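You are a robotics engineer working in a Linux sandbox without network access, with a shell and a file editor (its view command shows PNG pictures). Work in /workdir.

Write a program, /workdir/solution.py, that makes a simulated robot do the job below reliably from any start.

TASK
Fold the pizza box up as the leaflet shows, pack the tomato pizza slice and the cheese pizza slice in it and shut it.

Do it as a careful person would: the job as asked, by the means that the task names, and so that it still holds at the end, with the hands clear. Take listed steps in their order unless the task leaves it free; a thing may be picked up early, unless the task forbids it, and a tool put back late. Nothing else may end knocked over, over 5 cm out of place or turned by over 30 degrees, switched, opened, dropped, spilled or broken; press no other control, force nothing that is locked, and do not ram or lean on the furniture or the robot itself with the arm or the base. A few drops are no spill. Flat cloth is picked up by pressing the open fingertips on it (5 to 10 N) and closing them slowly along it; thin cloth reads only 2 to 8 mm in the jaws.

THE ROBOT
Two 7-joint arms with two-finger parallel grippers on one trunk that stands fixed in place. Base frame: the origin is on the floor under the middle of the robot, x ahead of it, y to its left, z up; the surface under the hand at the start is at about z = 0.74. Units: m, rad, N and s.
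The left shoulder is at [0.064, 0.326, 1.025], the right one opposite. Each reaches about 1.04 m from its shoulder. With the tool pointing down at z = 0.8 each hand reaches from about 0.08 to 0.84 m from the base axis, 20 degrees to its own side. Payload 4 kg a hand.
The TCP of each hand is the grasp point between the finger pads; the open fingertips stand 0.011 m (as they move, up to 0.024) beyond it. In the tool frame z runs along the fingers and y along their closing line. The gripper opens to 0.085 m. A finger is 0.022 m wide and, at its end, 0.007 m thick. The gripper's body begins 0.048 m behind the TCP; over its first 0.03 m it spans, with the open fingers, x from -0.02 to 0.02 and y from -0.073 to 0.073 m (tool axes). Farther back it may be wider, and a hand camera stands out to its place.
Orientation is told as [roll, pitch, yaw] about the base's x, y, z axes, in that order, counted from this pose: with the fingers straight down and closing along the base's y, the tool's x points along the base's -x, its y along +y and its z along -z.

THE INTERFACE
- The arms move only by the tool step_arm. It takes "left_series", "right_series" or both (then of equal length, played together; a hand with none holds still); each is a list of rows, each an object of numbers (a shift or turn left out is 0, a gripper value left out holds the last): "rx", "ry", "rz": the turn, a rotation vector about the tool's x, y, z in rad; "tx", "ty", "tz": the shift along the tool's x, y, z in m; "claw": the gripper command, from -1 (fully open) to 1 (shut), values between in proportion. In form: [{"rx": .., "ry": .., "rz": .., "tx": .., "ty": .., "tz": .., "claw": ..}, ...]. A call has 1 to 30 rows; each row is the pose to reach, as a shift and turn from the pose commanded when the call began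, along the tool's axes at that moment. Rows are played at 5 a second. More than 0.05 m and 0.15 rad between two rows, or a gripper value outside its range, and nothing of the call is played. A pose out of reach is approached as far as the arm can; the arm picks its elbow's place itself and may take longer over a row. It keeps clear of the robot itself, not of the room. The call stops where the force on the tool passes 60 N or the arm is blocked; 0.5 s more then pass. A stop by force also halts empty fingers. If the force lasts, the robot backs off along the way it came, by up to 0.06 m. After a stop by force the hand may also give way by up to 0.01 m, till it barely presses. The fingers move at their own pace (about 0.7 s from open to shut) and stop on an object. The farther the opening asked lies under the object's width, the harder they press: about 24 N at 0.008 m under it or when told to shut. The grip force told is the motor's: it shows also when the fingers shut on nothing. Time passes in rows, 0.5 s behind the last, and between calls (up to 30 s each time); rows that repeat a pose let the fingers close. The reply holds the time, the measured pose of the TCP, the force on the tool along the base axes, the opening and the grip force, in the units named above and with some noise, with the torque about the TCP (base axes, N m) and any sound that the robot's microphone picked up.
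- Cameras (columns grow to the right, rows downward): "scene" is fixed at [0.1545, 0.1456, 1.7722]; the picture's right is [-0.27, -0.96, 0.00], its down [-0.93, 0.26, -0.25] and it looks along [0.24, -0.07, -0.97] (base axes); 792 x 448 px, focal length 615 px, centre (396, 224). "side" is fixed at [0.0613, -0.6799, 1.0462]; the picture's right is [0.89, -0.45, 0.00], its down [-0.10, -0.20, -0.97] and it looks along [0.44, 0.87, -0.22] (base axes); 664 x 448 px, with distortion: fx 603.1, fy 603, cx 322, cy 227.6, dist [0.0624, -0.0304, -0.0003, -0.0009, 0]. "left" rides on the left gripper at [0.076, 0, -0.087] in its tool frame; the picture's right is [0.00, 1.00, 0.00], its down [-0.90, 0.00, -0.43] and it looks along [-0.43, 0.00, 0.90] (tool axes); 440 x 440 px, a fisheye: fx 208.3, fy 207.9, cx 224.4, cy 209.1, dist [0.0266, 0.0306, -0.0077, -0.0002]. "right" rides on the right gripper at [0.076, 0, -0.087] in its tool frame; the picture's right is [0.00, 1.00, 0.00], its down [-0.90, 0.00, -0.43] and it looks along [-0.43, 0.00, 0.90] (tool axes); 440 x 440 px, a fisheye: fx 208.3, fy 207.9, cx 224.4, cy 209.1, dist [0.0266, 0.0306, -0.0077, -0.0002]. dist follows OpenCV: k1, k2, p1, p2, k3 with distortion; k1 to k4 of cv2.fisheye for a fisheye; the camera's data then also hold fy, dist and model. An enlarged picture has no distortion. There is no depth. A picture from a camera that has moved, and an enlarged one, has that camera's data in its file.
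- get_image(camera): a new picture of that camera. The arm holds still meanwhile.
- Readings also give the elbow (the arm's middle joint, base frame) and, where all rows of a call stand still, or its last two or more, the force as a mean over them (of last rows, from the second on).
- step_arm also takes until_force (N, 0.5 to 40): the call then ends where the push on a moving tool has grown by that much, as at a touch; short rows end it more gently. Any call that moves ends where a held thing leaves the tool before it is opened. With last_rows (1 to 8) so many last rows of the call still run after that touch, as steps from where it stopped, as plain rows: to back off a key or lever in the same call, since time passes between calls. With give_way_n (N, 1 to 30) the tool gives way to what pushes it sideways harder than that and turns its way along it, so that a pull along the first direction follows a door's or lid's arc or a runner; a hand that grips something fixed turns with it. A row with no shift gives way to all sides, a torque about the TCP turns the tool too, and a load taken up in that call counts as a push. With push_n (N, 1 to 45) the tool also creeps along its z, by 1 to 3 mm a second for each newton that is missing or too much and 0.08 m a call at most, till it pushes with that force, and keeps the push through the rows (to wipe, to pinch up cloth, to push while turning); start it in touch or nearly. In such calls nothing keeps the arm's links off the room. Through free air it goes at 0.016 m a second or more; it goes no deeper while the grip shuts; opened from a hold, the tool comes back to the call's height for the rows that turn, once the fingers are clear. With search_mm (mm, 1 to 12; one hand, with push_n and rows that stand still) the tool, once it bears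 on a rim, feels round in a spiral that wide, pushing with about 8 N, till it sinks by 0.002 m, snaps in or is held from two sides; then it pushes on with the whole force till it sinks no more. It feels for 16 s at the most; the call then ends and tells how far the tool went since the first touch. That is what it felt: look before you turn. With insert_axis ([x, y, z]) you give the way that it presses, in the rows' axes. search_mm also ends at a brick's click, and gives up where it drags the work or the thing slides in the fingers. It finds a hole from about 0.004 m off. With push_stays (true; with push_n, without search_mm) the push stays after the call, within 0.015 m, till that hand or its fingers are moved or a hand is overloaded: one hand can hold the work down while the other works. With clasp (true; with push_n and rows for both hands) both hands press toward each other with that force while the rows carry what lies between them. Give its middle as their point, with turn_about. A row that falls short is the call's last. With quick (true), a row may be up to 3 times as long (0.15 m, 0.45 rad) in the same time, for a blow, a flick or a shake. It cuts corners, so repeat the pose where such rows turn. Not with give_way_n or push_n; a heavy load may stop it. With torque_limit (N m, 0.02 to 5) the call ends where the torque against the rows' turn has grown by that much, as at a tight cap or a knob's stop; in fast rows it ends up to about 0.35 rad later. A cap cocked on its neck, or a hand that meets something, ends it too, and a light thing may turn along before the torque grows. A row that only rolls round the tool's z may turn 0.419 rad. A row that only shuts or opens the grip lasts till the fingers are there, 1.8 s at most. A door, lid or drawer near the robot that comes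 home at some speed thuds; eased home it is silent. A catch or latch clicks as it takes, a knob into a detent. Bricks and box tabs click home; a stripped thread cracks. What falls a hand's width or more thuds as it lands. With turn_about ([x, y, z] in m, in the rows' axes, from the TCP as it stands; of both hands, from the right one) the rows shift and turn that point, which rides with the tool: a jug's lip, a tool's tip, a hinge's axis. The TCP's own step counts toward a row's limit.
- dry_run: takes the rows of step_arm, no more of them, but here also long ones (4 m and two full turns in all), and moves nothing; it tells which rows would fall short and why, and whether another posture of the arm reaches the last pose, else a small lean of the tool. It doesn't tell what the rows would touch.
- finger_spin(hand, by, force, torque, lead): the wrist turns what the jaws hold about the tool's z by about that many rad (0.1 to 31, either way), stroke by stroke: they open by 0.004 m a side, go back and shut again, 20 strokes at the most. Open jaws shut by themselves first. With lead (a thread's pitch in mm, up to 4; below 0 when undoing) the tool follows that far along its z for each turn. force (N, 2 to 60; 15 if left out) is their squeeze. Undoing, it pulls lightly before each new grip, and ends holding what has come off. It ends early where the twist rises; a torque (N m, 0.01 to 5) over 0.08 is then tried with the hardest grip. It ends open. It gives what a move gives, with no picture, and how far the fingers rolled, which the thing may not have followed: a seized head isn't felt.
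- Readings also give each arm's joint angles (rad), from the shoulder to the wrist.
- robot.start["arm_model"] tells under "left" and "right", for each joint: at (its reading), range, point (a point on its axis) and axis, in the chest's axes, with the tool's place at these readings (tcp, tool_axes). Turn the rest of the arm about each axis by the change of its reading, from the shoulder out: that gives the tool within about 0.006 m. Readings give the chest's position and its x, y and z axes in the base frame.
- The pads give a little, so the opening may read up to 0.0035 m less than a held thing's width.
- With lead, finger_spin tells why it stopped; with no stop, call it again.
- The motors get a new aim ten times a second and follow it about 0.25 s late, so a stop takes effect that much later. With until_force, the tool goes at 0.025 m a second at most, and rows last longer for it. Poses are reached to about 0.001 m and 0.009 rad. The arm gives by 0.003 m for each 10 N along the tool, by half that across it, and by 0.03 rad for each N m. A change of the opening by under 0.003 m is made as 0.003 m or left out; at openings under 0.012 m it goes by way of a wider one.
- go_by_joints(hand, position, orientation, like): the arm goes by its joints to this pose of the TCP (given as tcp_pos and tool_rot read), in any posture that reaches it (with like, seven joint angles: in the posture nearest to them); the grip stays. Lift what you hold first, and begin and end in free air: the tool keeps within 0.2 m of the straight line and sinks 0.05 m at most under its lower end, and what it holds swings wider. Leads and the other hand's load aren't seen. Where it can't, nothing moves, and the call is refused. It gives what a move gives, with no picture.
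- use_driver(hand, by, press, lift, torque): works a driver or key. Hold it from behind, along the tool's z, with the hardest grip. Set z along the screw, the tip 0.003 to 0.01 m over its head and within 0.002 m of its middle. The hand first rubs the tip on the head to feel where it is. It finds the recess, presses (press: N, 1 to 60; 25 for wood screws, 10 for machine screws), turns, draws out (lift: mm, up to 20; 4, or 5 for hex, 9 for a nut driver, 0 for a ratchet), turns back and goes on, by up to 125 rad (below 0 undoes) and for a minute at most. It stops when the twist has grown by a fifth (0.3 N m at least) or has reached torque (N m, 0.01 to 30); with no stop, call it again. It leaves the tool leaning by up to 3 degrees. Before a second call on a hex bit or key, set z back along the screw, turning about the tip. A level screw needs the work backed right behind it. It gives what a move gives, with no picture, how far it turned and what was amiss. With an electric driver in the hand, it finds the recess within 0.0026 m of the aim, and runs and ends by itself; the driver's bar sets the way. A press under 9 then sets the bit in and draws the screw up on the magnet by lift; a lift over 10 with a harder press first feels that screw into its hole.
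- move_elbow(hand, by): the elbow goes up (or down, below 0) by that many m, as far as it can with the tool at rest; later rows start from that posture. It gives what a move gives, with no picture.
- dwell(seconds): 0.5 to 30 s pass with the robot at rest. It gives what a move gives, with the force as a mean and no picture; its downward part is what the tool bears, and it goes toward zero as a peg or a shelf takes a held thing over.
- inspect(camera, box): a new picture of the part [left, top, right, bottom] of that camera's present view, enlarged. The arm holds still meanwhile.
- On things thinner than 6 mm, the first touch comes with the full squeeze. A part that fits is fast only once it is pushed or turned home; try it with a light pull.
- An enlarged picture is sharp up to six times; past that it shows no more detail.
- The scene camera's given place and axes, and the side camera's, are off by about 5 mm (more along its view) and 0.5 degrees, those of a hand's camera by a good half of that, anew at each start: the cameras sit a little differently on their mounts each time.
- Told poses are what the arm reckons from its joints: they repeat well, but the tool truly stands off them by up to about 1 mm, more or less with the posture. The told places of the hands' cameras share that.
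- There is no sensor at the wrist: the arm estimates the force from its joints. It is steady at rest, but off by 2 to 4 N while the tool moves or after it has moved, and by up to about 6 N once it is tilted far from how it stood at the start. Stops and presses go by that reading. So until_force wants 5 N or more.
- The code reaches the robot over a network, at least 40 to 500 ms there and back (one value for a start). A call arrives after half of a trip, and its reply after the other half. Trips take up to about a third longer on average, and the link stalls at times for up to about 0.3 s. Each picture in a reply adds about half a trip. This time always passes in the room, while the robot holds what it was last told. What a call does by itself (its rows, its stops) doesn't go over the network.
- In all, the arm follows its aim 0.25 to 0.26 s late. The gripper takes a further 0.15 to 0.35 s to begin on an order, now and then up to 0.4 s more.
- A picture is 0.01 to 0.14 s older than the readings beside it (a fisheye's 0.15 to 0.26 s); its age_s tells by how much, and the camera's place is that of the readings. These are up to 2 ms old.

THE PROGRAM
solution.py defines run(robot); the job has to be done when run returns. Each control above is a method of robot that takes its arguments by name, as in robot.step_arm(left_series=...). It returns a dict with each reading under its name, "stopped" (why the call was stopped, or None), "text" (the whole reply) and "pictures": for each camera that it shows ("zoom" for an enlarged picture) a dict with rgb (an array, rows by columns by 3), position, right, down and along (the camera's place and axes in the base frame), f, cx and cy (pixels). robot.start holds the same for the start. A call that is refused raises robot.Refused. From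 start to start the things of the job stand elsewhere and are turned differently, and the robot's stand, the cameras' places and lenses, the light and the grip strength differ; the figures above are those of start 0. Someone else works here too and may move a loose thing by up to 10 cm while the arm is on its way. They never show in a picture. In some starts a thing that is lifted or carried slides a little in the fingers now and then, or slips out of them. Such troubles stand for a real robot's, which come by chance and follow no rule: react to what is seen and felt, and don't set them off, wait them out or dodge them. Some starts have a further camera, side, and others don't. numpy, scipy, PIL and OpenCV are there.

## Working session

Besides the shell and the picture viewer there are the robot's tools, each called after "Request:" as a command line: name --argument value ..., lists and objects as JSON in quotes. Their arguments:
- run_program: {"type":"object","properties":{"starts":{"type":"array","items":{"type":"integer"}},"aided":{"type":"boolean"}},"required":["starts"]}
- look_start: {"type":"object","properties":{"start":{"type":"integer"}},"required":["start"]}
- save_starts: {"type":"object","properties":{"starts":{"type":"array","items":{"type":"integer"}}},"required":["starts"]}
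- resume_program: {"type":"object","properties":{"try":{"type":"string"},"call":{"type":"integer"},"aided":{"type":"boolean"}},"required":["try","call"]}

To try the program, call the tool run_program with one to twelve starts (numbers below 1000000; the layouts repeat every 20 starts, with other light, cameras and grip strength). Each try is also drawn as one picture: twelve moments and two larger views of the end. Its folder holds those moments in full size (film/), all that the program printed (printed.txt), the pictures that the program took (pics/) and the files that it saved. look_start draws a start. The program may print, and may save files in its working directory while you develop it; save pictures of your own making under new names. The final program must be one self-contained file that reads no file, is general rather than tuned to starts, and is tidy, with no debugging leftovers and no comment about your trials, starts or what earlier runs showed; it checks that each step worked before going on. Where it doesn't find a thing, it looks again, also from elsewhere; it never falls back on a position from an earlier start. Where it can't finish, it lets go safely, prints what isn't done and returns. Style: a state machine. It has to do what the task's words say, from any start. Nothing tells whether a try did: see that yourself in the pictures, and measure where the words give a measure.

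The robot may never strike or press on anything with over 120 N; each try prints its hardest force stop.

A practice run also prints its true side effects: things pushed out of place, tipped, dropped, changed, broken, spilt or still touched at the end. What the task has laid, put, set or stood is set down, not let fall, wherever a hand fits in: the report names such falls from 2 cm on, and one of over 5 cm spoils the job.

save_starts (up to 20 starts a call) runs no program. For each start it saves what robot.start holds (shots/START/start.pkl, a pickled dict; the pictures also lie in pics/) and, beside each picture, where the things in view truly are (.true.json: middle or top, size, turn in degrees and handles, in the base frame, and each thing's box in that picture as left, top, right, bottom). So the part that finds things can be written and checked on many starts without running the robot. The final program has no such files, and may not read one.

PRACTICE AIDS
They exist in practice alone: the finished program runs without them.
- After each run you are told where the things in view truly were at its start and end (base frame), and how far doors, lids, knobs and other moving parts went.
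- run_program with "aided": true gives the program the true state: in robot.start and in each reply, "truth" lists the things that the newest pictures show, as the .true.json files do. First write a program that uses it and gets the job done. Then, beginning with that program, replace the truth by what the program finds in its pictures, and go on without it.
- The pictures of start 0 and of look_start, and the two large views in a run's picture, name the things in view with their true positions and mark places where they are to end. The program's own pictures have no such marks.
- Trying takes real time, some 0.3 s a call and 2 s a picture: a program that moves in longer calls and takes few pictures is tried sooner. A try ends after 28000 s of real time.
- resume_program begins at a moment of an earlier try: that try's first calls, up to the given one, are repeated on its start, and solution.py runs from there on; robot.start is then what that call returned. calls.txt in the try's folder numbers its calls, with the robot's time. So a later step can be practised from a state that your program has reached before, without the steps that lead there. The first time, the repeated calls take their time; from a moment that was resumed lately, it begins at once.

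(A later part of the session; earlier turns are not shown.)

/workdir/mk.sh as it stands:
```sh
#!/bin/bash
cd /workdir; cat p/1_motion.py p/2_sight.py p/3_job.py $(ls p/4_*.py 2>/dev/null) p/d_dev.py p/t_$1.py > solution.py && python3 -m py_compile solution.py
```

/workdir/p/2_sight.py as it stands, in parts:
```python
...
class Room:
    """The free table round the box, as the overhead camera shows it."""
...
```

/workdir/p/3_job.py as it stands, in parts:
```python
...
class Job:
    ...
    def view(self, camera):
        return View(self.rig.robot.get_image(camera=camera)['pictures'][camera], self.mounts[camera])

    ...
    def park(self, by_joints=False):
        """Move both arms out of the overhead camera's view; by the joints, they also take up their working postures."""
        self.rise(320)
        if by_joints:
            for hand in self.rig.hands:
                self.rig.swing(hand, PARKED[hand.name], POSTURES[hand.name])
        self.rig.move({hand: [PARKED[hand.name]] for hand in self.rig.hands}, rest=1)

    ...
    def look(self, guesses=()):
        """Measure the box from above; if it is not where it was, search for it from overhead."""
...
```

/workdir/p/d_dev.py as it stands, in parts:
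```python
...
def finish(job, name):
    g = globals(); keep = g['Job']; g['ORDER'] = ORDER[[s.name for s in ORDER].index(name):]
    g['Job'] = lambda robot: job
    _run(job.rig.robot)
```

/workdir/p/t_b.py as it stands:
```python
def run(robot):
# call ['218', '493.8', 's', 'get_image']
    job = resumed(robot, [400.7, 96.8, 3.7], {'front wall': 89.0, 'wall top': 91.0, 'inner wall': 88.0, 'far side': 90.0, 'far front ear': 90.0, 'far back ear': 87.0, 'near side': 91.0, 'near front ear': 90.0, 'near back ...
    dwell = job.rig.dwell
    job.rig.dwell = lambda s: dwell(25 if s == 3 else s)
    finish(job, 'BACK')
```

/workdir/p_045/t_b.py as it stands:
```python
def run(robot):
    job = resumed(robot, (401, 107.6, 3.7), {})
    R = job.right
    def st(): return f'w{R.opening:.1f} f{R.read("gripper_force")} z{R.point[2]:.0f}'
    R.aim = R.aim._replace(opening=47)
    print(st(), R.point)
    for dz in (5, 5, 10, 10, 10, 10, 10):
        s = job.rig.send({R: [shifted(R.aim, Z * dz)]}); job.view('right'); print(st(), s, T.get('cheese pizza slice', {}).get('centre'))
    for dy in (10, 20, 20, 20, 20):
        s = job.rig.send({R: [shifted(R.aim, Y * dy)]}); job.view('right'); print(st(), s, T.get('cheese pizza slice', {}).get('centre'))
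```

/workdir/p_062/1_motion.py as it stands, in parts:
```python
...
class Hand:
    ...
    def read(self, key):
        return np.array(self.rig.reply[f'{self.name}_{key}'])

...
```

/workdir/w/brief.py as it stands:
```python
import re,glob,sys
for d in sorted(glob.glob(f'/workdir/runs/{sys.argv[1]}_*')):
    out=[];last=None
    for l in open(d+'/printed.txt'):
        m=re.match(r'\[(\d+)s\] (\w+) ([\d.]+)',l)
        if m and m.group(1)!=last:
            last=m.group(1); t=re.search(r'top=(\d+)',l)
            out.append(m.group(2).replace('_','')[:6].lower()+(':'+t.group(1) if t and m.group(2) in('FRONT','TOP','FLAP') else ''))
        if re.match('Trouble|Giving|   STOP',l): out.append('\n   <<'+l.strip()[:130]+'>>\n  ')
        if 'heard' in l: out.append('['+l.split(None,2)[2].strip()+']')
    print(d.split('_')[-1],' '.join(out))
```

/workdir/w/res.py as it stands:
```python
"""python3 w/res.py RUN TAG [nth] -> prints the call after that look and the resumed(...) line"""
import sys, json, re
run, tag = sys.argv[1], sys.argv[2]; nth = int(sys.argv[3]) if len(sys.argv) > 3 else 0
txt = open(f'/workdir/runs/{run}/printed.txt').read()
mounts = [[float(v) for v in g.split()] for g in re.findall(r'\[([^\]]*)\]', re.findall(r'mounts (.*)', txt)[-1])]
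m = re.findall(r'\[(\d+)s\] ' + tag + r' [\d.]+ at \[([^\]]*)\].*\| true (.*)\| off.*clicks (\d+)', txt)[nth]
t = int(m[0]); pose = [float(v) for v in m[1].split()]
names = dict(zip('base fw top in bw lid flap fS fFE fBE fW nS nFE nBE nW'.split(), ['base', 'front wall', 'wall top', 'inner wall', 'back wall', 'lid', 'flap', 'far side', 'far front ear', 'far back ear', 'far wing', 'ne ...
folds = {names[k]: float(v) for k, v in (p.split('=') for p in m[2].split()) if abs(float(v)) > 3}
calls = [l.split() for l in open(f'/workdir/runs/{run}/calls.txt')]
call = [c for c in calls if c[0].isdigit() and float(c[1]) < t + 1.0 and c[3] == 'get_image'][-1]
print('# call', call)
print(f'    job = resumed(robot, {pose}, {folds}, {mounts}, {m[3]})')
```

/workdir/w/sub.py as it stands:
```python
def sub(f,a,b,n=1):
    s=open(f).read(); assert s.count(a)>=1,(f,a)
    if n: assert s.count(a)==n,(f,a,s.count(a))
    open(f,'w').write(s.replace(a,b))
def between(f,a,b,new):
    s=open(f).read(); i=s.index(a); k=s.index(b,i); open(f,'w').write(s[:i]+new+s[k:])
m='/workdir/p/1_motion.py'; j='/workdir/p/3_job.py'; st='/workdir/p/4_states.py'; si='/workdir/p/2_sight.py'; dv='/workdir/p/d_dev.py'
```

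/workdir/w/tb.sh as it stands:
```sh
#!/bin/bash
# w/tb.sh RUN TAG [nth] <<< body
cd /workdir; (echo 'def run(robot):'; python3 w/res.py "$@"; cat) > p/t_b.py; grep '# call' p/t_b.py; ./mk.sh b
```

```bash
cd /workdir; grep -E "^\[" runs/067_start49/printed.txt | cut -c1-130 | head -6
cat > /tmp/body.txt <<'EOF'
    dwell = job.rig.dwell; tip = job.tip_tray
    job.rig.dwell = lambda s: dwell(12 if s == 3 else s)
    job.tip_tray = lambda a, b: tip(97 if a == 85 else a, 97 if b == 85 else b)
    finish(job, 'BACK')
EOF
w/tb.sh 065_start49 PLACE 1 < /tmp/body.txt
```

```text
[550s] BACK 0.86 at [401.1  97.9   3.4] err [ 0.1 -0.1 -0.6] | true fw=89 top=89 in=91 bw=34 lid=-1 fS=90 fFE=90 fBE=87 nS=91 nFE=
[550s] BACK 0.86 at [401.2  97.6   3.5] err [ 0.2 -0.4 -0.5] | true base=1 fw=89 top=89 in=91 bw=34 lid=-1 fS=91 fFE=90 fBE=87 nS=
[612s] FAR_WING 0.86 at [400.5  99.7   3.5] err [ 0.5  0.7 -0.5] | true fw=89 top=88 in=91 bw=30 lid=-1 fS=90 fFE=90 fBE=87 fW=98 
[612s] FAR_WING 0.85 at [400.6  99.5   3.5] err [ 0.6  0.5 -0.5] | true base=1 fw=89 top=88 in=91 bw=30 lid=-1 fS=91 fFE=90 fBE=87
[676s] NEAR_WING 0.85 at [400.6  99.5   3.4] err [0.6 0.5 0.4] | true fw=89 top=88 in=91 bw=30 lid=-1 fS=90 fFE=90 fBE=86 fW=98 nS
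[676s] NEAR_WING 0.78 at [401.3  98.6   3.6] err [ 1.3 -0.4  0.6] | true base=2 fw=89 top=88 in=91 bw=30 lid=-1 fS=92 fFE=90 fBE=8
# call ['218', '493.8', 's', 'get_image']
```

Request:
resume_program --try "065_start49" --call 218 --aided true

```text
start 49: the program crashed; ended at 600 s after 40 calls; force stops 0; side effects: none; picture: runs/068_start49/film.png
truly, at the start (base frame, m): pizza box middle [0.411, 0.184, 0.741], turned -1.0 degrees; tomato pizza slice middle [0.434, -0.14, 0.757], turned -23.0 degrees; pizza box inside top [0.411, 0.186, 0.743], turned -1.0 degrees; cheese pizza slice middle [0.515, -0.174, 0.757], turned -23.0 degrees; clear pane middle [0.423, -0.3, 0.794], turned 0.0 degrees; pizza box right side middle [0.516, 0.181, 0.741], turned to 0.0 degrees (shut 90.0, open 0.0); pizza box right back ear middle [0.519, 0.291, 0.741], turned to 0.0 degrees (shut 90.0, open 0.0); pizza box back wall middle [0.414, 0.295, 0.741], turned to -0.0 degrees (shut 90.0, open 0.0); pizza board middle [0.475, -0.157, 0.744], turned -113.0 degrees; pane holder middle [0.423, -0.33, 0.752], turned 0.0 degrees; yellow sign middle [0.423, -0.36, 0.765], turned 0.0 degrees; pizza box right front ear middle [0.513, 0.069, 0.741], turned to -0.0 degrees (shut 90.0, open 0.0); pizza box right lid wing middle [0.512, 0.401, 0.741], turned to 0.0 degrees (shut 90.0, open 0.0); pizza box front wall middle [0.408, 0.073, 0.741], turned to -0.0 degrees (shut 90.0, open 0.0); pizza box lid middle [0.416, 0.4, 0.741], turned to -0.0 degrees (shut 90.0, open 0.0); pizza box left side middle [0.305, 0.187, 0.741], turned to 0.0 degrees (shut 90.0, open 0.0)
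truly, at the end (base frame, m): pizza box middle [0.4, 0.115, 0.79], turned 3.0 degrees; tomato pizza slice middle [0.434, -0.14, 0.757], turned -23.0 degrees; pizza box inside top [0.4, 0.117, 0.79], turned 3.0 degrees; cheese pizza slice middle [0.515, -0.174, 0.757], turned -23.0 degrees; pizza box wall top middle [0.402, 0.072, 0.876], turned to 87.9 degrees (shut 90.0, open 0.0); pizza box front wall middle [0.403, 0.056, 0.858], turned to 89.4 degrees (shut 90.0, open 0.0); pizza box inner wall middle [0.403, 0.062, 0.854], turned to 91.2 degrees (shut 90.0, open 0.0); pizza box right back ear middle [0.45, 0.201, 0.762], turned to 86.6 degrees (shut 90.0, open 0.0); pizza box right side middle [0.481, 0.133, 0.81], turned to 89.9 degrees (shut 90.0, open 0.0); pizza box left back ear middle [0.341, 0.195, 0.762], turned to 86.4 degrees (shut 90.0, open 0.0); pizza box left side middle [0.318, 0.124, 0.81], turned to 90.7 degrees (shut 90.0, open 0.0); pizza box right lid wing middle [0.462, 0.323, 0.76], turned to 99.4 degrees (shut 90.0, open 0.0); pizza box back wall middle [0.395, 0.211, 0.742], turned to 34.2 degrees (shut 90.0, open 0.0); pizza box lid middle [0.389, 0.316, 0.742], turned to -0.5 degrees (shut 90.0, open 0.0); pizza box left lid wing middle [0.293, 0.314, 0.742], turned to 0.3 degrees (shut 90.0, open 0.0); pizza board middle [0.475, -0.157, 0.744], turned -113.0 degrees
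truly, parts that move: pizza box right side turns from 90 (shut) to 0 (open) degrees: 0 at the start, 0 to 90 on the way, 89.9 at the end; pizza box right back ear turns from 90 (shut) to 0 (open) degrees: 0 at the start, 0 to 108.5 on the way, 86.6 at the end; pizza box back wall turns from 90 (shut) to 0 (open) degrees: -0 at the start, -0 to 91.3 on the way, 34.2 at the end; pizza box right front ear turns from 90 (shut) to 0 (open) degrees: -0 at the start, -0 to -0 on the way, -0 at the end; pizza box right lid wing turns from 90 (shut) to 0 (open) degrees: 0 at the start, 0 to 165.8 on the way, 99.4 at the end; pizza box front wall turns from 90 (shut) to 0 (open) degrees: -0 at the start, -0 to 90.5 on the way, 89.4 at the end; pizza box lid turns from 90 (shut) to 0 (open) degrees: -0 at the start, -1.1 to 5.3 on the way, -0.5 at the end; pizza box left side turns from 90 (shut) to 0 (open) degrees: 0 at the start, 0 to 90.7 on the way, 90.7 at the end
   glance 0.87 [-0.8  0.1  0.2] true-est [ 0.3 -0.8  0.3]
[538s] BACK 0.85 at [401.8  98.1   3.1] err [0.8 0.1 0.1] | true fw=89 top=88 in=91 bw=37 lid=-1 fS=90 fFE=90 fBE=87 nS=91 nFE=90 nBE=87 | off top=3 in=-3 clicks 2
[538s] BACK 0.85 at [401.9  97.9   3.1] err [ 0.9 -0.1  0.1] | true base=1 fw=89 top=88 in=91 bw=37 lid=-1 fS=90 fFE=86 fBE=87 nS=91 nFE=85 nBE=87 | off fw=4 top=3 in=-3 clicks 2
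   glance 0.61 [-0.6 -0.3  0.1] true-est [-0.9  0.1 -0.1]
   press right depth 18.1 F [ -6.7 -12.6  27.9] give [-1.4 -0.4 20.2]
   lift left 10.7/17N 7.2/11N box [-1.  17.2] bw=34 fW=18
[599s] FAR_WING 0.23 at [413.5 104.8  11.9] err [ 13.5 -10.2   8.9] | true fw=89 top=88 in=91 bw=34 fS=90 fFE=86 fBE=87 fW=99 nS=91 nFE=85 nBE=86 | off bw=5 fW=9 nS=-9 clicks 2
[599s] FAR_WING 0.91 at [401.1  98.9   3. ] err [  1.1 -16.1  -0. ] | true base=35 fw=89 top=88 in=91 bw=34 fS=90 fFE=86 fBE=87 fW=99 nS=91 nFE=85 nBE=86 | off fW=27 clicks 2
Traceback (most recent call last):
  File "solution.py", line 1396, in run
    finish(job, 'BACK')
    ~~~~~~^^^^^^^^^^^^^
  File "solution.py", line 1389, in finish
    _run(job.rig.robot)
    ~~~~^^^^^^^^^^^^^^^
  File "solution.py", line 1233, in run
    if step.done():
       ~~~~~~~~~^^
  File "solution.py", line 751, in has_room
    now, best = (self.room.cost(pose, *self.needs()) for pose in (self.box.pose, self.room.best_place(*self.needs())))
                                                                                 ^^^^^^^^^^^^^^^^^^^^
AttributeError: 'NoneType' object has no attribute 'best_place'
```

```bash
cd /workdir; python3 - <<'EOF'
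exec(open('/workdir/w/sub.py').read())
sub(dv, "    g = globals(); keep", "    job.park(); job.room = Room(job.view('scene'), job.box); job.drags = 1; job.top_is_flat = True; job.look()\n    g = globals(); keep")
EOF
w/tb.sh 065_start49 PLACE 1 < /tmp/body.txt
```

```text
# call ['218', '493.8', 's', 'get_image']
```

Request:
resume_program --try "065_start49" --call 218 --aided true

```text
start 49: the program ran to its end; ended at 1008 s after 237 calls; force stops 0; side effects: none; picture: runs/069_start49/film.png
truly, at the start (base frame, m): pizza box middle [0.411, 0.184, 0.741], turned -1.0 degrees; tomato pizza slice middle [0.434, -0.14, 0.757], turned -23.0 degrees; pizza box inside top [0.411, 0.186, 0.743], turned -1.0 degrees; cheese pizza slice middle [0.515, -0.174, 0.757], turned -23.0 degrees; clear pane middle [0.423, -0.3, 0.794], turned 0.0 degrees; pizza box right side middle [0.516, 0.181, 0.741], turned to 0.0 degrees (shut 90.0, open 0.0); pizza box right back ear middle [0.519, 0.291, 0.741], turned to 0.0 degrees (shut 90.0, open 0.0); pizza box back wall middle [0.414, 0.295, 0.741], turned to -0.0 degrees (shut 90.0, open 0.0); pizza board middle [0.475, -0.157, 0.744], turned -113.0 degrees; pane holder middle [0.423, -0.33, 0.752], turned 0.0 degrees; yellow sign middle [0.423, -0.36, 0.765], turned 0.0 degrees; pizza box right front ear middle [0.513, 0.069, 0.741], turned to -0.0 degrees (shut 90.0, open 0.0); pizza box right lid wing middle [0.512, 0.401, 0.741], turned to 0.0 degrees (shut 90.0, open 0.0); pizza box front wall middle [0.408, 0.073, 0.741], turned to -0.0 degrees (shut 90.0, open 0.0); pizza box lid middle [0.416, 0.4, 0.741], turned to -0.0 degrees (shut 90.0, open 0.0); pizza box left side middle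 [0.305, 0.187, 0.741], turned to 0.0 degrees (shut 90.0, open 0.0)
truly, at the end (base frame, m): pizza box middle [0.376, 0.106, 0.741], turned 3.0 degrees; tomato pizza slice middle [0.41, 0.11, 0.752], turned 3.0 degrees; pizza box inside top [0.376, 0.108, 0.743], turned 3.0 degrees; cheese pizza slice middle [0.339, 0.104, 0.752], turned 3.0 degrees; clear pane middle [0.423, -0.3, 0.794], turned 0.0 degrees; yellow sign middle [0.423, -0.36, 0.765], turned 0.0 degrees; chopstick case middle [0.333, 0.625, 0.749], turned -90.0 degrees; pane holder middle [0.423, -0.33, 0.752], turned 0.0 degrees; post cap middle [0.293, -0.445, 0.748], turned -90.0 degrees; guard base middle [0.438, -0.545, 0.756], turned -90.0 degrees; post cap middle [0.293, -0.52, 0.748], turned -90.0 degrees; lunch box lid middle [0.473, 0.652, 0.757], turned -90.0 degrees; pizza board middle [0.475, -0.157, 0.744], turned -113.0 degrees; grooved post middle [0.398, -0.75, 0.834], turned -90.0 degrees; grooved post middle [0.488, -0.75, 0.834], turned -90.0 degrees
truly, parts that move: pizza box right side turns from 90 (shut) to 0 (open) degrees: 0 at the start, 0 to 90 on the way, 89.7 at the end; pizza box right back ear turns from 90 (shut) to 0 (open) degrees: 0 at the start, 0 to 108.7 on the way, 89.4 at the end; pizza box back wall turns from 90 (shut) to 0 (open) degrees: -0 at the start, -0 to 91.3 on the way, 87.5 at the end; pizza box right front ear turns from 90 (shut) to 0 (open) degrees: -0 at the start, -0 to -0 on the way, -0 at the end; pizza box right lid wing turns from 90 (shut) to 0 (open) degrees: 0 at the start, 0 to 164.7 on the way, 98.5 at the end; pizza box front wall turns from 90 (shut) to 0 (open) degrees: -0 at the start, -0 to 90.5 on the way, 89.5 at the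 end; pizza box lid turns from 90 (shut) to 0 (open) degrees: -0 at the start, -1.3 to 94.4 on the way, 94.4 at the end; pizza box left side turns from 90 (shut) to 0 (open) degrees: 0 at the start, 0 to 90.7 on the way, 90.6 at the end
ap=63 fS=90 fFE=90 fBE=86 fW=99 nS=91 nFE=90 nBE=86 nW=97 | off top=7 in=-6 clicks 2
   glance 0.77 [-0.4  0.4  0.3] true-est [-0.3 15.4  0.4]
[844s] PLACE 0.79 at [374.8 112.7   3.5] err [-0.2  1.7 -0.5] | true fw=90 top=81 in=98 bw=36 lid=-1 flap=63 fS=90 fFE=89 fBE=86 fW=98 nS=91 nFE=90 nBE=86 nW=97 | off top=9 in=-8 clicks 2
   (tipped 0.27)
   best [375. 110.   4.] 2.1 now 2.1
   loose [(array([ 432.5, -139.5]), -23, 0.9), (array([ 513.5, -172.5]), -23, 0.87)] [('t', [0.434, -0.14, 0.757], -23.0, 0), ('c', [0.515, -0.174, 0.757], -23.0, 0)]
   loose [(array([ 434.5, -139. ]), -23, 0.93), (array([ 515.5, -173.5]), -23, 0.86)] [('t', [0.434, -0.14, 0.757], -23.0, 0), ('c', [0.515, -0.174, 0.757], -23.0, 0)]
   loose [(array([ 435. , -138.5]), -23, 0.93), (array([ 516., -173.]), -23, 0.71)] [('t', [0.434, -0.14, 0.757], -23.0, 0), ('c', [0.515, -0.174, 0.757], -23.0, 0)]
   grasp 46.4 2.1
   glance 0.84 [ 1.  -1.7 -0. ] true-est [ 0.2 -1.7  0.5]
[887s] PACK 0.79 at [374.6 112.5   3.5] err [-0.4  1.5 -0.5] | true fw=90 top=81 in=98 bw=36 lid=-1 flap=63 fS=90 fFE=85 fBE=86 fW=98 nS=91 nFE=90 nBE=86 nW=97 | off top=9 in=-8 clicks 2
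   (tipped 0.29)
   packed [(array([33.4,  5.4]), 4, 0.49)] [('t', array([34.5,  0.3, 12. ]), 4.0, 0), ('c', array([ 122.4, -294.7,   17. ]), -23.0, 0)]
   loose [(array([ 513.5, -172.5]), -23, 0.87)] [('t', [0.409, 0.115, 0.752], 4.0, 0), ('c', [0.515, -0.174, 0.757], -23.0, 0)]
   loose [(array([ 515.5, -173.5]), -23, 0.93)] [('t', [0.409, 0.115, 0.752], 4.0, 0), ('c', [0.515, -0.174, 0.757], -23.0, 0)]
   loose [(array([ 516. , -171.5]), -23, 0.93)] [('t', [0.409, 0.115, 0.752], 4.0, 0), ('c', [0.515, -0.174, 0.757], -23.0, 0)]
   grasp 46.4 2.6
   glance 0.85 [ 1.2 -1.8 -0. ] true-est [ 0.4 -1.5  0.5]
[931s] PACK 0.81 at [374.6 112.8   3.6] err [-0.4  1.8 -0.4] | true fw=90 top=81 in=98 bw=36 lid=-1 flap=63 fS=90 fFE=85 fBE=86 fW=98 nS=91 nFE=90 nBE=86 nW=97 | off top=9 in=-8 clicks 2
   (tipped 0.28)
   packed [(array([-37.3,   3.8]), 4, 0.76), (array([33.3,  3.9]), 4, 0.6)] [('t', array([34.5,  0.1, 12. ]), 4.0, 0), ('c', array([-35.7,  -1.6,  12. ]), 4.0, 0)]
   glance 0.61 [ 0.4  1.5 -0.1] true-est [ 0.4 -1.8  0.4]
   press right depth 5.0 F [-1.9 -3.6 19.9] give [0.3 0.7 9.6]
[991s] SHUT 0.99 at [375.9 106.9   2.9] err [-0.1  0.9 -0.1] | true fw=90 top=81 in=98 bw=88 lid=94 flap=85 fS=90 fFE=85 fBE=89 fW=98 nS=91 nFE=90 nBE=90 nW=97 | off top=9 in=-8 lid=-6 flap=5 fW=-8 nW=-7 clicks 2
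The box is folded, packed and shut.
```

```bash
cd /workdir; python3 w/brief.py 069; grep -E "^\[|tipped|glance" runs/069_start49/printed.txt | sed -e 's/fw=.*bw=/ bw=/' -e 's/fS=.*| off/| off/' | cut -c1-140
```

```text
start49 back farwin place nearwi place flap:83 place pack pack shut
[503s]  0.99 at [400.9  96.6   3.8] err [-0.1  0.6 -0.2] | true fw=89 top=91 in=88 | off  clicks 2
   glance 0.85 [-0.9  0.8  0.1] true-est [ 0.1 -0.6  0.2]
[547s] BACK 0.85 at [401.5  97.7   3.3] err [0.5 0.7 0.3] | true  bw=37 lid=-1 | off  clicks 2
   (tipped 0.56)
   glance 0.60 [-0.4 -0.6  0.1] true-est [-0.5 -0.7 -0.3]
[608s] FAR_WING 0.18 at [410.5  93.   10.8] err [ 10.5 -21.    7.8] | true  bw=34 | off fS=-7 fW=10 nS=-12 clicks 2
[608s] FAR_WING 0.91 at [400.8  99.4   3.4] err [  0.8 -14.6   0.4] | true base=34  bw=34 | off  clicks 2
   glance 0.78 [-0.6 -0.9  0.2] true-est [-0.8 14.6 -0.4]
[644s] PLACE 0.76 at [374.3  96.5   3.6] err [-0.7  0.5 -0.4] | true  bw=37 lid=-1 | off top=4 in=-3 clicks 2
   (tipped 0.33)
   glance 0.63 [2.2 0.5 0.4] true-est [ 0.7 -0.5  0.4]
[709s] NEAR_WING 0.28 at [381.9 109.9   9.1] err [ 7.9 -1.1  5.1] | true  bw=34 | off top=4 in=-3 nS=-5 clicks 2
[709s] NEAR_WING 0.87 at [374.6  96.2   3.7] err [  0.6 -14.8  -0.3] | true base=34  bw=34 | off top=4 in=-3 clicks 2
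   glance 0.78 [0.2 0.1 0.3] true-est [-0.6 14.8  0.3]
[743s] PLACE 0.83 at [400.8 121.5  -0.5] err [-0.2  0.5 -0.5] | true  bw=36 lid=-1 | off top=7 in=-6 clicks 2
   (tipped 0.60)
   glance 0.52 [-0.9  0.4  0. ] true-est [ 0.2 -0.5  0.5]
[809s] FLAP 0.33 at [404.5 132.2   1.2] err [ 3.5 -4.8  1.2] | true  bw=-30 flap=22 fS=-10 nS=-9 nW=9 clicks 2
[809s] FLAP 0.91 at [401.3 121.6  -0.4] err [  0.3 -15.4  -0.4] | true base=34  bw=34 flap=63 | off top=7 in=-6 clicks 2
   glance 0.77 [-0.4  0.4  0.3] true-est [-0.3 15.4  0.4]
[844s] PLACE 0.79 at [374.8 112.7   3.5] err [-0.2  1.7 -0.5] | true  bw=36 lid=-1 flap=63 | off top=9 in=-8 clicks 2
   (tipped 0.27)
   glance 0.84 [ 1.  -1.7 -0. ] true-est [ 0.2 -1.7  0.5]
[887s] PACK 0.79 at [374.6 112.5   3.5] err [-0.4  1.5 -0.5] | true  bw=36 lid=-1 flap=63 | off top=9 in=-8 clicks 2
   (tipped 0.29)
   glance 0.85 [ 1.2 -1.8 -0. ] true-est [ 0.4 -1.5  0.5]
[931s] PACK 0.81 at [374.6 112.8   3.6] err [-0.4  1.8 -0.4] | true  bw=36 lid=-1 flap=63 | off top=9 in=-8 clicks 2
   (tipped 0.28)
   glance 0.61 [ 0.4  1.5 -0.1] true-est [ 0.4 -1.8  0.4]
[991s] SHUT 0.99 at [375.9 106.9   2.9] err [-0.1  0.9 -0.1] | true  bw=88 lid=94 flap=85 | off top=9 in=-8 lid=-6 flap=5 fW=-8 nW=-7 clicks
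```

Request:
save_starts --starts '[100,101,102,103,104,105,106,107,108,109,110,111,112,113,114,115,116,117,118,119]'

```text
shots/100: start.pkl, pics/000_scene.true.json, pics/000_right.true.json, pics/000_left.true.json, pics/000_side.true.json
shots/101: start.pkl, pics/000_scene.true.json, pics/000_right.true.json, pics/000_left.true.json, pics/000_side.true.json
shots/102: start.pkl, pics/000_scene.true.json, pics/000_right.true.json, pics/000_left.true.json, pics/000_side.true.json
shots/103: start.pkl, pics/000_scene.true.json, pics/000_right.true.json, pics/000_left.true.json, pics/000_side.true.json
shots/104: start.pkl, pics/000_scene.true.json, pics/000_right.true.json, pics/000_left.true.json, pics/000_side.true.json
shots/105: start.pkl, pics/000_scene.true.json, pics/000_right.true.json, pics/000_left.true.json, pics/000_side.true.json
shots/106: start.pkl, pics/000_scene.true.json, pics/000_right.true.json, pics/000_left.true.json, pics/000_side.true.json
shots/107: start.pkl, pics/000_scene.true.json, pics/000_right.true.json, pics/000_left.true.json, pics/000_side.true.json
shots/108: start.pkl, pics/000_scene.true.json, pics/000_right.true.json, pics/000_left.true.json, pics/000_side.true.json
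shots/109: start.pkl, pics/000_scene.true.json, pics/000_right.true.json, pics/000_left.true.json, pics/000_side.true.json
shots/110: start.pkl, pics/000_scene.true.json, pics/000_right.true.json, pics/000_left.true.json, pics/000_side.true.json
shots/111: start.pkl, pics/000_scene.true.json, pics/000_right.true.json, pics/000_left.true.json, pics/000_side.true.json
shots/112: start.pkl, pics/000_scene.true.json, pics/000_right.true.json, pics/000_left.true.json, pics/000_side.true.json
shots/113: start.pkl, pics/000_scene.true.json, pics/000_right.true.json, pics/000_left.true.json, pics/000_side.true.json
shots/114: start.pkl, pics/000_scene.true.json, pics/000_right.true.json, pics/000_left.true.json, pics/000_side.true.json
shots/115: start.pkl, pics/000_scene.true.json, pics/000_right.true.json, pics/000_left.true.json, pics/000_side.true.json
shots/116: start.pkl, pics/000_scene.true.json, pics/000_right.true.json, pics/000_left.true.json, pics/000_side.true.json
shots/117: start.pkl, pics/000_scene.true.json, pics/000_right.true.json, pics/000_left.true.json, pics/000_side.true.json
shots/118: start.pkl, pics/000_scene.true.json, pics/000_right.true.json, pics/000_left.true.json, pics/000_side.true.json
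shots/119: start.pkl, pics/000_scene.true.json, pics/000_right.true.json, pics/000_left.true.json, pics/000_side.true.json
```

Request:
save_starts --starts '[120,121,122,123,124,125,126,127,128,129,130,131,132,133,134,135,136,137,138,139]'

```text
shots/120: start.pkl, pics/000_scene.true.json, pics/000_right.true.json, pics/000_left.true.json, pics/000_side.true.json
shots/121: start.pkl, pics/000_scene.true.json, pics/000_right.true.json, pics/000_left.true.json, pics/000_side.true.json
shots/122: start.pkl, pics/000_scene.true.json, pics/000_right.true.json, pics/000_left.true.json, pics/000_side.true.json
shots/123: start.pkl, pics/000_scene.true.json, pics/000_right.true.json, pics/000_left.true.json, pics/000_side.true.json
shots/124: start.pkl, pics/000_scene.true.json, pics/000_right.true.json, pics/000_left.true.json, pics/000_side.true.json
shots/125: start.pkl, pics/000_scene.true.json, pics/000_right.true.json, pics/000_left.true.json, pics/000_side.true.json
shots/126: start.pkl, pics/000_scene.true.json, pics/000_right.true.json, pics/000_left.true.json, pics/000_side.true.json
shots/127: start.pkl, pics/000_scene.true.json, pics/000_right.true.json, pics/000_left.true.json, pics/000_side.true.json
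shots/128: start.pkl, pics/000_scene.true.json, pics/000_right.true.json, pics/000_left.true.json, pics/000_side.true.json
shots/129: start.pkl, pics/000_scene.true.json, pics/000_right.true.json, pics/000_left.true.json, pics/000_side.true.json
shots/130: start.pkl, pics/000_scene.true.json, pics/000_right.true.json, pics/000_left.true.json, pics/000_side.true.json
shots/131: start.pkl, pics/000_scene.true.json, pics/000_right.true.json, pics/000_left.true.json, pics/000_side.true.json
shots/132: start.pkl, pics/000_scene.true.json, pics/000_right.true.json, pics/000_left.true.json, pics/000_side.true.json
shots/133: start.pkl, pics/000_scene.true.json, pics/000_right.true.json, pics/000_left.true.json, pics/000_side.true.json
shots/134: start.pkl, pics/000_scene.true.json, pics/000_right.true.json, pics/000_left.true.json, pics/000_side.true.json
shots/135: start.pkl, pics/000_scene.true.json, pics/000_right.true.json, pics/000_left.true.json, pics/000_side.true.json
shots/136: start.pkl, pics/000_scene.true.json, pics/000_right.true.json, pics/000_left.true.json, pics/000_side.true.json
shots/137: start.pkl, pics/000_scene.true.json, pics/000_right.true.json, pics/000_left.true.json, pics/000_side.true.json
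shots/138: start.pkl, pics/000_scene.true.json, pics/000_right.true.json, pics/000_left.true.json, pics/000_side.true.json
shots/139: start.pkl, pics/000_scene.true.json, pics/000_right.true.json, pics/000_left.true.json, pics/000_side.true.json
```

```bash
cd /workdir; ls shots/100 shots/100/pics; cat w/lay.py | head -20; cat w/dev.py | head -30
```

```text
shots/100:
pics
start.pkl

shots/100/pics:
000_left.json
000_left.png
000_left.true.json
000_right.json
000_right.png
000_right.true.json
000_scene.json
000_scene.png
000_scene.true.json
000_side.json
000_side.png
000_side.true.json
import json,numpy as np
def things(s):
    names={}
    for c in ['scene','left','right','side']:
        try: d=json.load(open(f'/workdir/shots/{s}/pics/000_{c}.true.json'))
        except FileNotFoundError: continue
        for e in d['things']: names[e['name']]=e
    return names
def pose(names):
    b=names['pizza box']; c=np.array(b['centre']); a=np.radians(b['yaw'])
    far=[names[n] for n in ('pizza box lid flap','pizza box lid') if n in names]
    if far:
        v=np.array(far[0]['centre'])-c; a=np.arctan2(v[1],v[0])-np.pi/2
    return c[0],c[1],np.degrees(a)
if __name__=='__main__':
  for s in range(20):
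    n=things(s); x,y,yaw=pose(n); a=np.radians(yaw)
    R=np.array([[np.cos(a),-np.sin(a)],[np.sin(a),np.cos(a)]])
    B=lambda p:np.round((np.array(p[:2])-[x,y])@R*1000).astype(int)
    W=lambda P:np.round(R@P/1000+[x,y],2)
import sys,json,glob,re,numpy as np,cv2,os
ns={}
for f in sys.argv[0:0] or ['1_motion','2_sight','3_job']: exec(compile(open(f'/workdir/p/{f}.py').read(),f,'exec'),ns)
globals().update(ns)
np.set_printoptions(precision=2,suppress=True,linewidth=200)
def pic(p):
    c=json.load(open(p.replace('.png','.json'))); c['rgb']=cv2.imread(p)[:,:,::-1].copy(); return c
def survey(s):
    d=f'/workdir/runs/040_start{s}'
    if not os.path.exists(d): d=glob.glob(f'/workdir/runs/041_start{s}')[0]
    m=re.search(r'\[\s*([\d.]+)\s+([\d.]+)\s+740\.\s*\] (\S+)',open(d+'/printed.txt').read())
    F=Frame(*map(float,m.groups()))
    g=lambda c:[pic(p) for p in sorted(glob.glob(f'{d}/pics/*_{c}.png'))[1:]]
    return F,g('scene')[0],g('left'),g('right')
def run_views(d):
    """looks of a run: list of (tag, true box, guess, {camera: View}, truth)"""
    pics=[pic(p) for p in sorted(glob.glob(d+'/pics/*.png')) if not os.path.basename(p).startswith('000') and 'zoom' not in p]
    out=[]
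    for l,p in zip(open(d+'/views.jsonl'),pics):
        e=json.loads(l); assert np.allclose(e['position'],p['position'],atol=2e-3)
        if not out or out[-1]['tag']!=e['tag'] or e['camera'] in out[-1]['views']: out.append(dict(tag=e['tag'],views={},truth={},guess=Box(*e['guess'][0],e['guess'][1])))
        out[-1]['views'][e['camera']]=View(p,np.array(e['mount'])); out[-1]['true']=Box(*e['pose'],e['folds']); out[-1]['truth'].update({t['name']:t for t in e['truth']})
    return out
```

```bash
cd /workdir; wc -l p/*.py; cat p/1_motion.py
```

```text
  224 p/1_motion.py
  376 p/2_sight.py
  564 p/3_job.py
   84 p/4_states.py
  142 p/d_dev.py
    0 p/t_a.py
    7 p/t_b.py
   20 p/t_survey.py
 1417 total
"""Fold a pizza box, pack two slices in it and shut it.

Lengths are in mm and angles in degrees. The box frame has its origin on the table under the middle
of the base panel, +Y toward the lid and +X toward the side that is farther from the robot.
"""
import re
from collections import Counter, namedtuple
from contextlib import suppress
from enum import Enum

import cv2
import numpy as np
from scipy import ndimage
from scipy.spatial.transform import Rotation

X, Y, Z = np.eye(3)
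TABLE = 740.0
DOWN = np.diag([-1.0, 1.0, -1.0])


class Trouble(Exception):
    """A step did not go as planned."""


def cos(angle):
    return np.cos(np.radians(angle))


def sin(angle):
    return np.sin(np.radians(angle))


def spin(axis, angle):
    """The matrix of a turn about a unit axis."""
    return cv2.Rodrigues(np.asarray(axis, float) * np.radians(angle))[0]


def rotvec(matrix):
    return Rotation.from_matrix(matrix).as_rotvec()


def unit(vector):
    return vector / np.linalg.norm(vector)


def tool(camera, lean_x=0.0, lean_y=0.0):
    """Tool axes with the fingers down, the camera toward an azimuth and the wrist leaning toward +X and +Y."""
    up = unit(np.array([np.tan(np.radians(lean_x)), np.tan(np.radians(lean_y)), 1.0]))
    axis = np.cross(Z, up)
    lean = Rotation.from_rotvec(axis / np.sinc(np.arccos(up[2]) / np.pi)).as_matrix()
    return lean @ spin(Z, camera - 180) @ DOWN


def tip_length(opening):
    """How far the fingertips stand beyond the TCP."""
    return np.interp(opening, [0, 10, 20, 30, 40, 50, 60, 70, 85],
                     [23.8, 24.3, 24.3, 23.7, 22.5, 20.9, 18.7, 16.0, 10.9])


Aim = namedtuple('Aim', 'point axes opening')


def shifted(aim, shift):
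    return aim._replace(point=aim.point + shift)


class Frame:
    """A level frame on the table; it makes hand poses from places given in it."""

    def __init__(self, x, y, yaw, z=TABLE):
        self.origin = np.array([x, y, z], float)
        self.yaw = yaw
        self.axes = spin(Z, yaw)

    def world(self, points):
        return np.asarray(points, float) @ self.axes.T + self.origin

    def local(self, points):
        return (np.asarray(points, float) - self.origin) @ self.axes

    def tips(self, point, axes, opening):
        """The middle between the two fingertips at a point."""
        return Aim(self.world(point - axes[:, 2] * tip_length(opening)), self.axes @ axes, opening)

    def transfer(self, aim, other):
        """The aim that stands in another frame as the given one stands in this."""
        return Aim(other.world(self.local(aim.point)), other.axes @ self.axes.T @ aim.axes, aim.opening)

    def pad(self, point, axes, opening, side):
        """The inner tip edge of the finger that lies toward `side` at a point."""
        toward = axes[:, 1] * np.sign(axes[:, 1] @ side)
        return self.tips(point - toward * opening / 2, axes, opening)


ROBOT = Frame(0, 0, 0)


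# ---------------------------------------------------------------- moving the arms

class Hand:
    """One hand: its last command and its readings."""

    def __init__(self, rig, name):
        self.rig, self.name = rig, name
        self.aim = Aim(self.point, self.axes, min(85.0, self.opening))

    def read(self, key):
        return np.array(self.rig.reply[f'{self.name}_{key}'])

    @property
    def point(self):
        return self.read('tcp_pos') * 1000

    @property
    def axes(self):
        return Rotation.from_euler('xyz', self.read('tool_rot')).as_matrix() @ DOWN

    @property
    def opening(self):
        return float(self.read('opening')) * 1000

    @property
    def give(self):
        """How far the hand has been pushed off its commanded place."""
        return self.point - self.aim.point

    def go(self, *way, **options):
        return self.rig.move({self: way}, **options)

    def grip(self, opening):
        self.go(self.aim._replace(opening=opening), rest=4)


def split(start, way, step, turn):
    """Rows from a start through the aims of a way, none longer than step and turn."""
    rows = []
    for aim in way:
        shift, twist = aim.point - start.point, rotvec(start.axes.T @ aim.axes)
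        count = int(np.ceil(max(np.linalg.norm(shift) / step, np.linalg.norm(twist) / np.radians(turn), 1e-6)))
        for part in np.arange(1, count + 1) / count:
            axes = start.axes @ Rotation.from_rotvec(twist * part).as_matrix()
            rows.append(Aim(start.point + shift * part, axes, aim.opening))
        start = aim
    return rows


class Rig:
    """Both arms, moved through lists of aims."""

    def __init__(self, robot):
        self.robot, self.reply = robot, robot.start
        self.left, self.right = self.hands = Hand(self, 'left'), Hand(self, 'right')
        self.clicks = 0

    def call(self, name, **arguments):
        try:
            self.reply = getattr(self.robot, name)(**arguments)
        except self.robot.Refused as refusal:
            raise Trouble(f'{name} was refused: {refusal}') from None
        self.clicks += str(self.reply.get('heard', '')).count('click')
        return self.reply['stopped']

    def dwell(self, seconds):
        self.call('dwell', seconds=seconds)

    def send(self, rows, **options):
        """Play one call of rows and return why it stopped, if it did."""
        for hand, aims in rows.items():
            series = options[f'{hand.name}_series'] = []
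            for aim in aims:
                shift = (aim.point - hand.aim.point) @ hand.aim.axes / 1000
                twist = rotvec(hand.aim.axes.T @ aim.axes)
                claw = np.clip(1 - aim.opening / 42.5, -1, 1)
                series.append(dict(zip(('tx', 'ty', 'tz', 'rx', 'ry', 'rz', 'claw'),
                                       map(float, (*shift, *twist, claw)))))
        stopped = self.call('step_arm', **options)
        for hand, aims in rows.items():
            hand.aim = aims[-1]
        short = [hand for hand in rows if np.linalg.norm(hand.give) > 30
                 or np.linalg.norm(rotvec(hand.aim.axes.T @ hand.axes)) > 0.12]
        for hand in self.hands if stopped else short:
            hand.aim = Aim(hand.point, hand.axes, hand.aim.opening)
        if short and not stopped:
            raise Trouble(f'the {short[0].name} hand fell short of its pose')
        return stopped

    def move(self, ways, step=40.0, turn=7.5, rest=0, held=lambda: True, **options):
        """Move the hands along their ways together; tell whether a touch ended the move early.

        Card that springs off a finger stops a call like a dropped load, and a stop relaxes both arms.
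        As long as `held` says that no load is lost, the idle hand takes up its press again and the move goes on.
        """
        rows = {hand: split(hand.aim, way, step, turn) for hand, way in ways.items()}
        idle = {hand: hand.aim for hand in self.hands if hand not in ways}
        count = max(map(len, rows.values())) + rest
        rows = {hand: aims + aims[-1:] * (count - len(aims)) for hand, aims in rows.items()}
        while any(rows.values()):
            stopped = self.send({hand: aims[:30] for hand, aims in rows.items()}, **options)
            if not held():
                raise Trouble('the load has slipped out of the fingers')
            if not stopped:
                rows = {hand: aims[30:] for hand, aims in rows.items()}
                continue
            if 'left the tool' not in stopped and 'until_force' in options:
                return True
            if 'left the tool' not in stopped:
                raise Trouble(stopped)
            for hand, aim in idle.items():
                if np.linalg.norm(aim.point - hand.aim.point) > 2:
                    self.send({hand: split(hand.aim, [aim], 6, turn)})
            row = re.search(r'row (\d+)', stopped)
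            rows = {hand: aims[min(int(row.group(1)) if row else 30, len(aims)) - 1:] for hand, aims in rows.items()}
            leads = {hand: split(hand.aim, aims[:1], step, turn) for hand, aims in rows.items()}
            count = max(map(len, leads.values()))
            rows = {hand: leads[hand] + aims[:1] * (count - len(leads[hand])) + aims[1:]
                    for hand, aims in rows.items()}
        return False

    def swing(self, hand, aim, posture):
        """Go to an aim by the joints, in the posture nearest to the given one."""
        orientation = Rotation.from_matrix(aim.axes @ DOWN).as_euler('xyz')
        self.call('go_by_joints', hand=hand.name, position=(aim.point / 1000).tolist(),
                  orientation=orientation.tolist(), like=list(posture))
        hand.aim = aim._replace(opening=hand.aim.opening)
```

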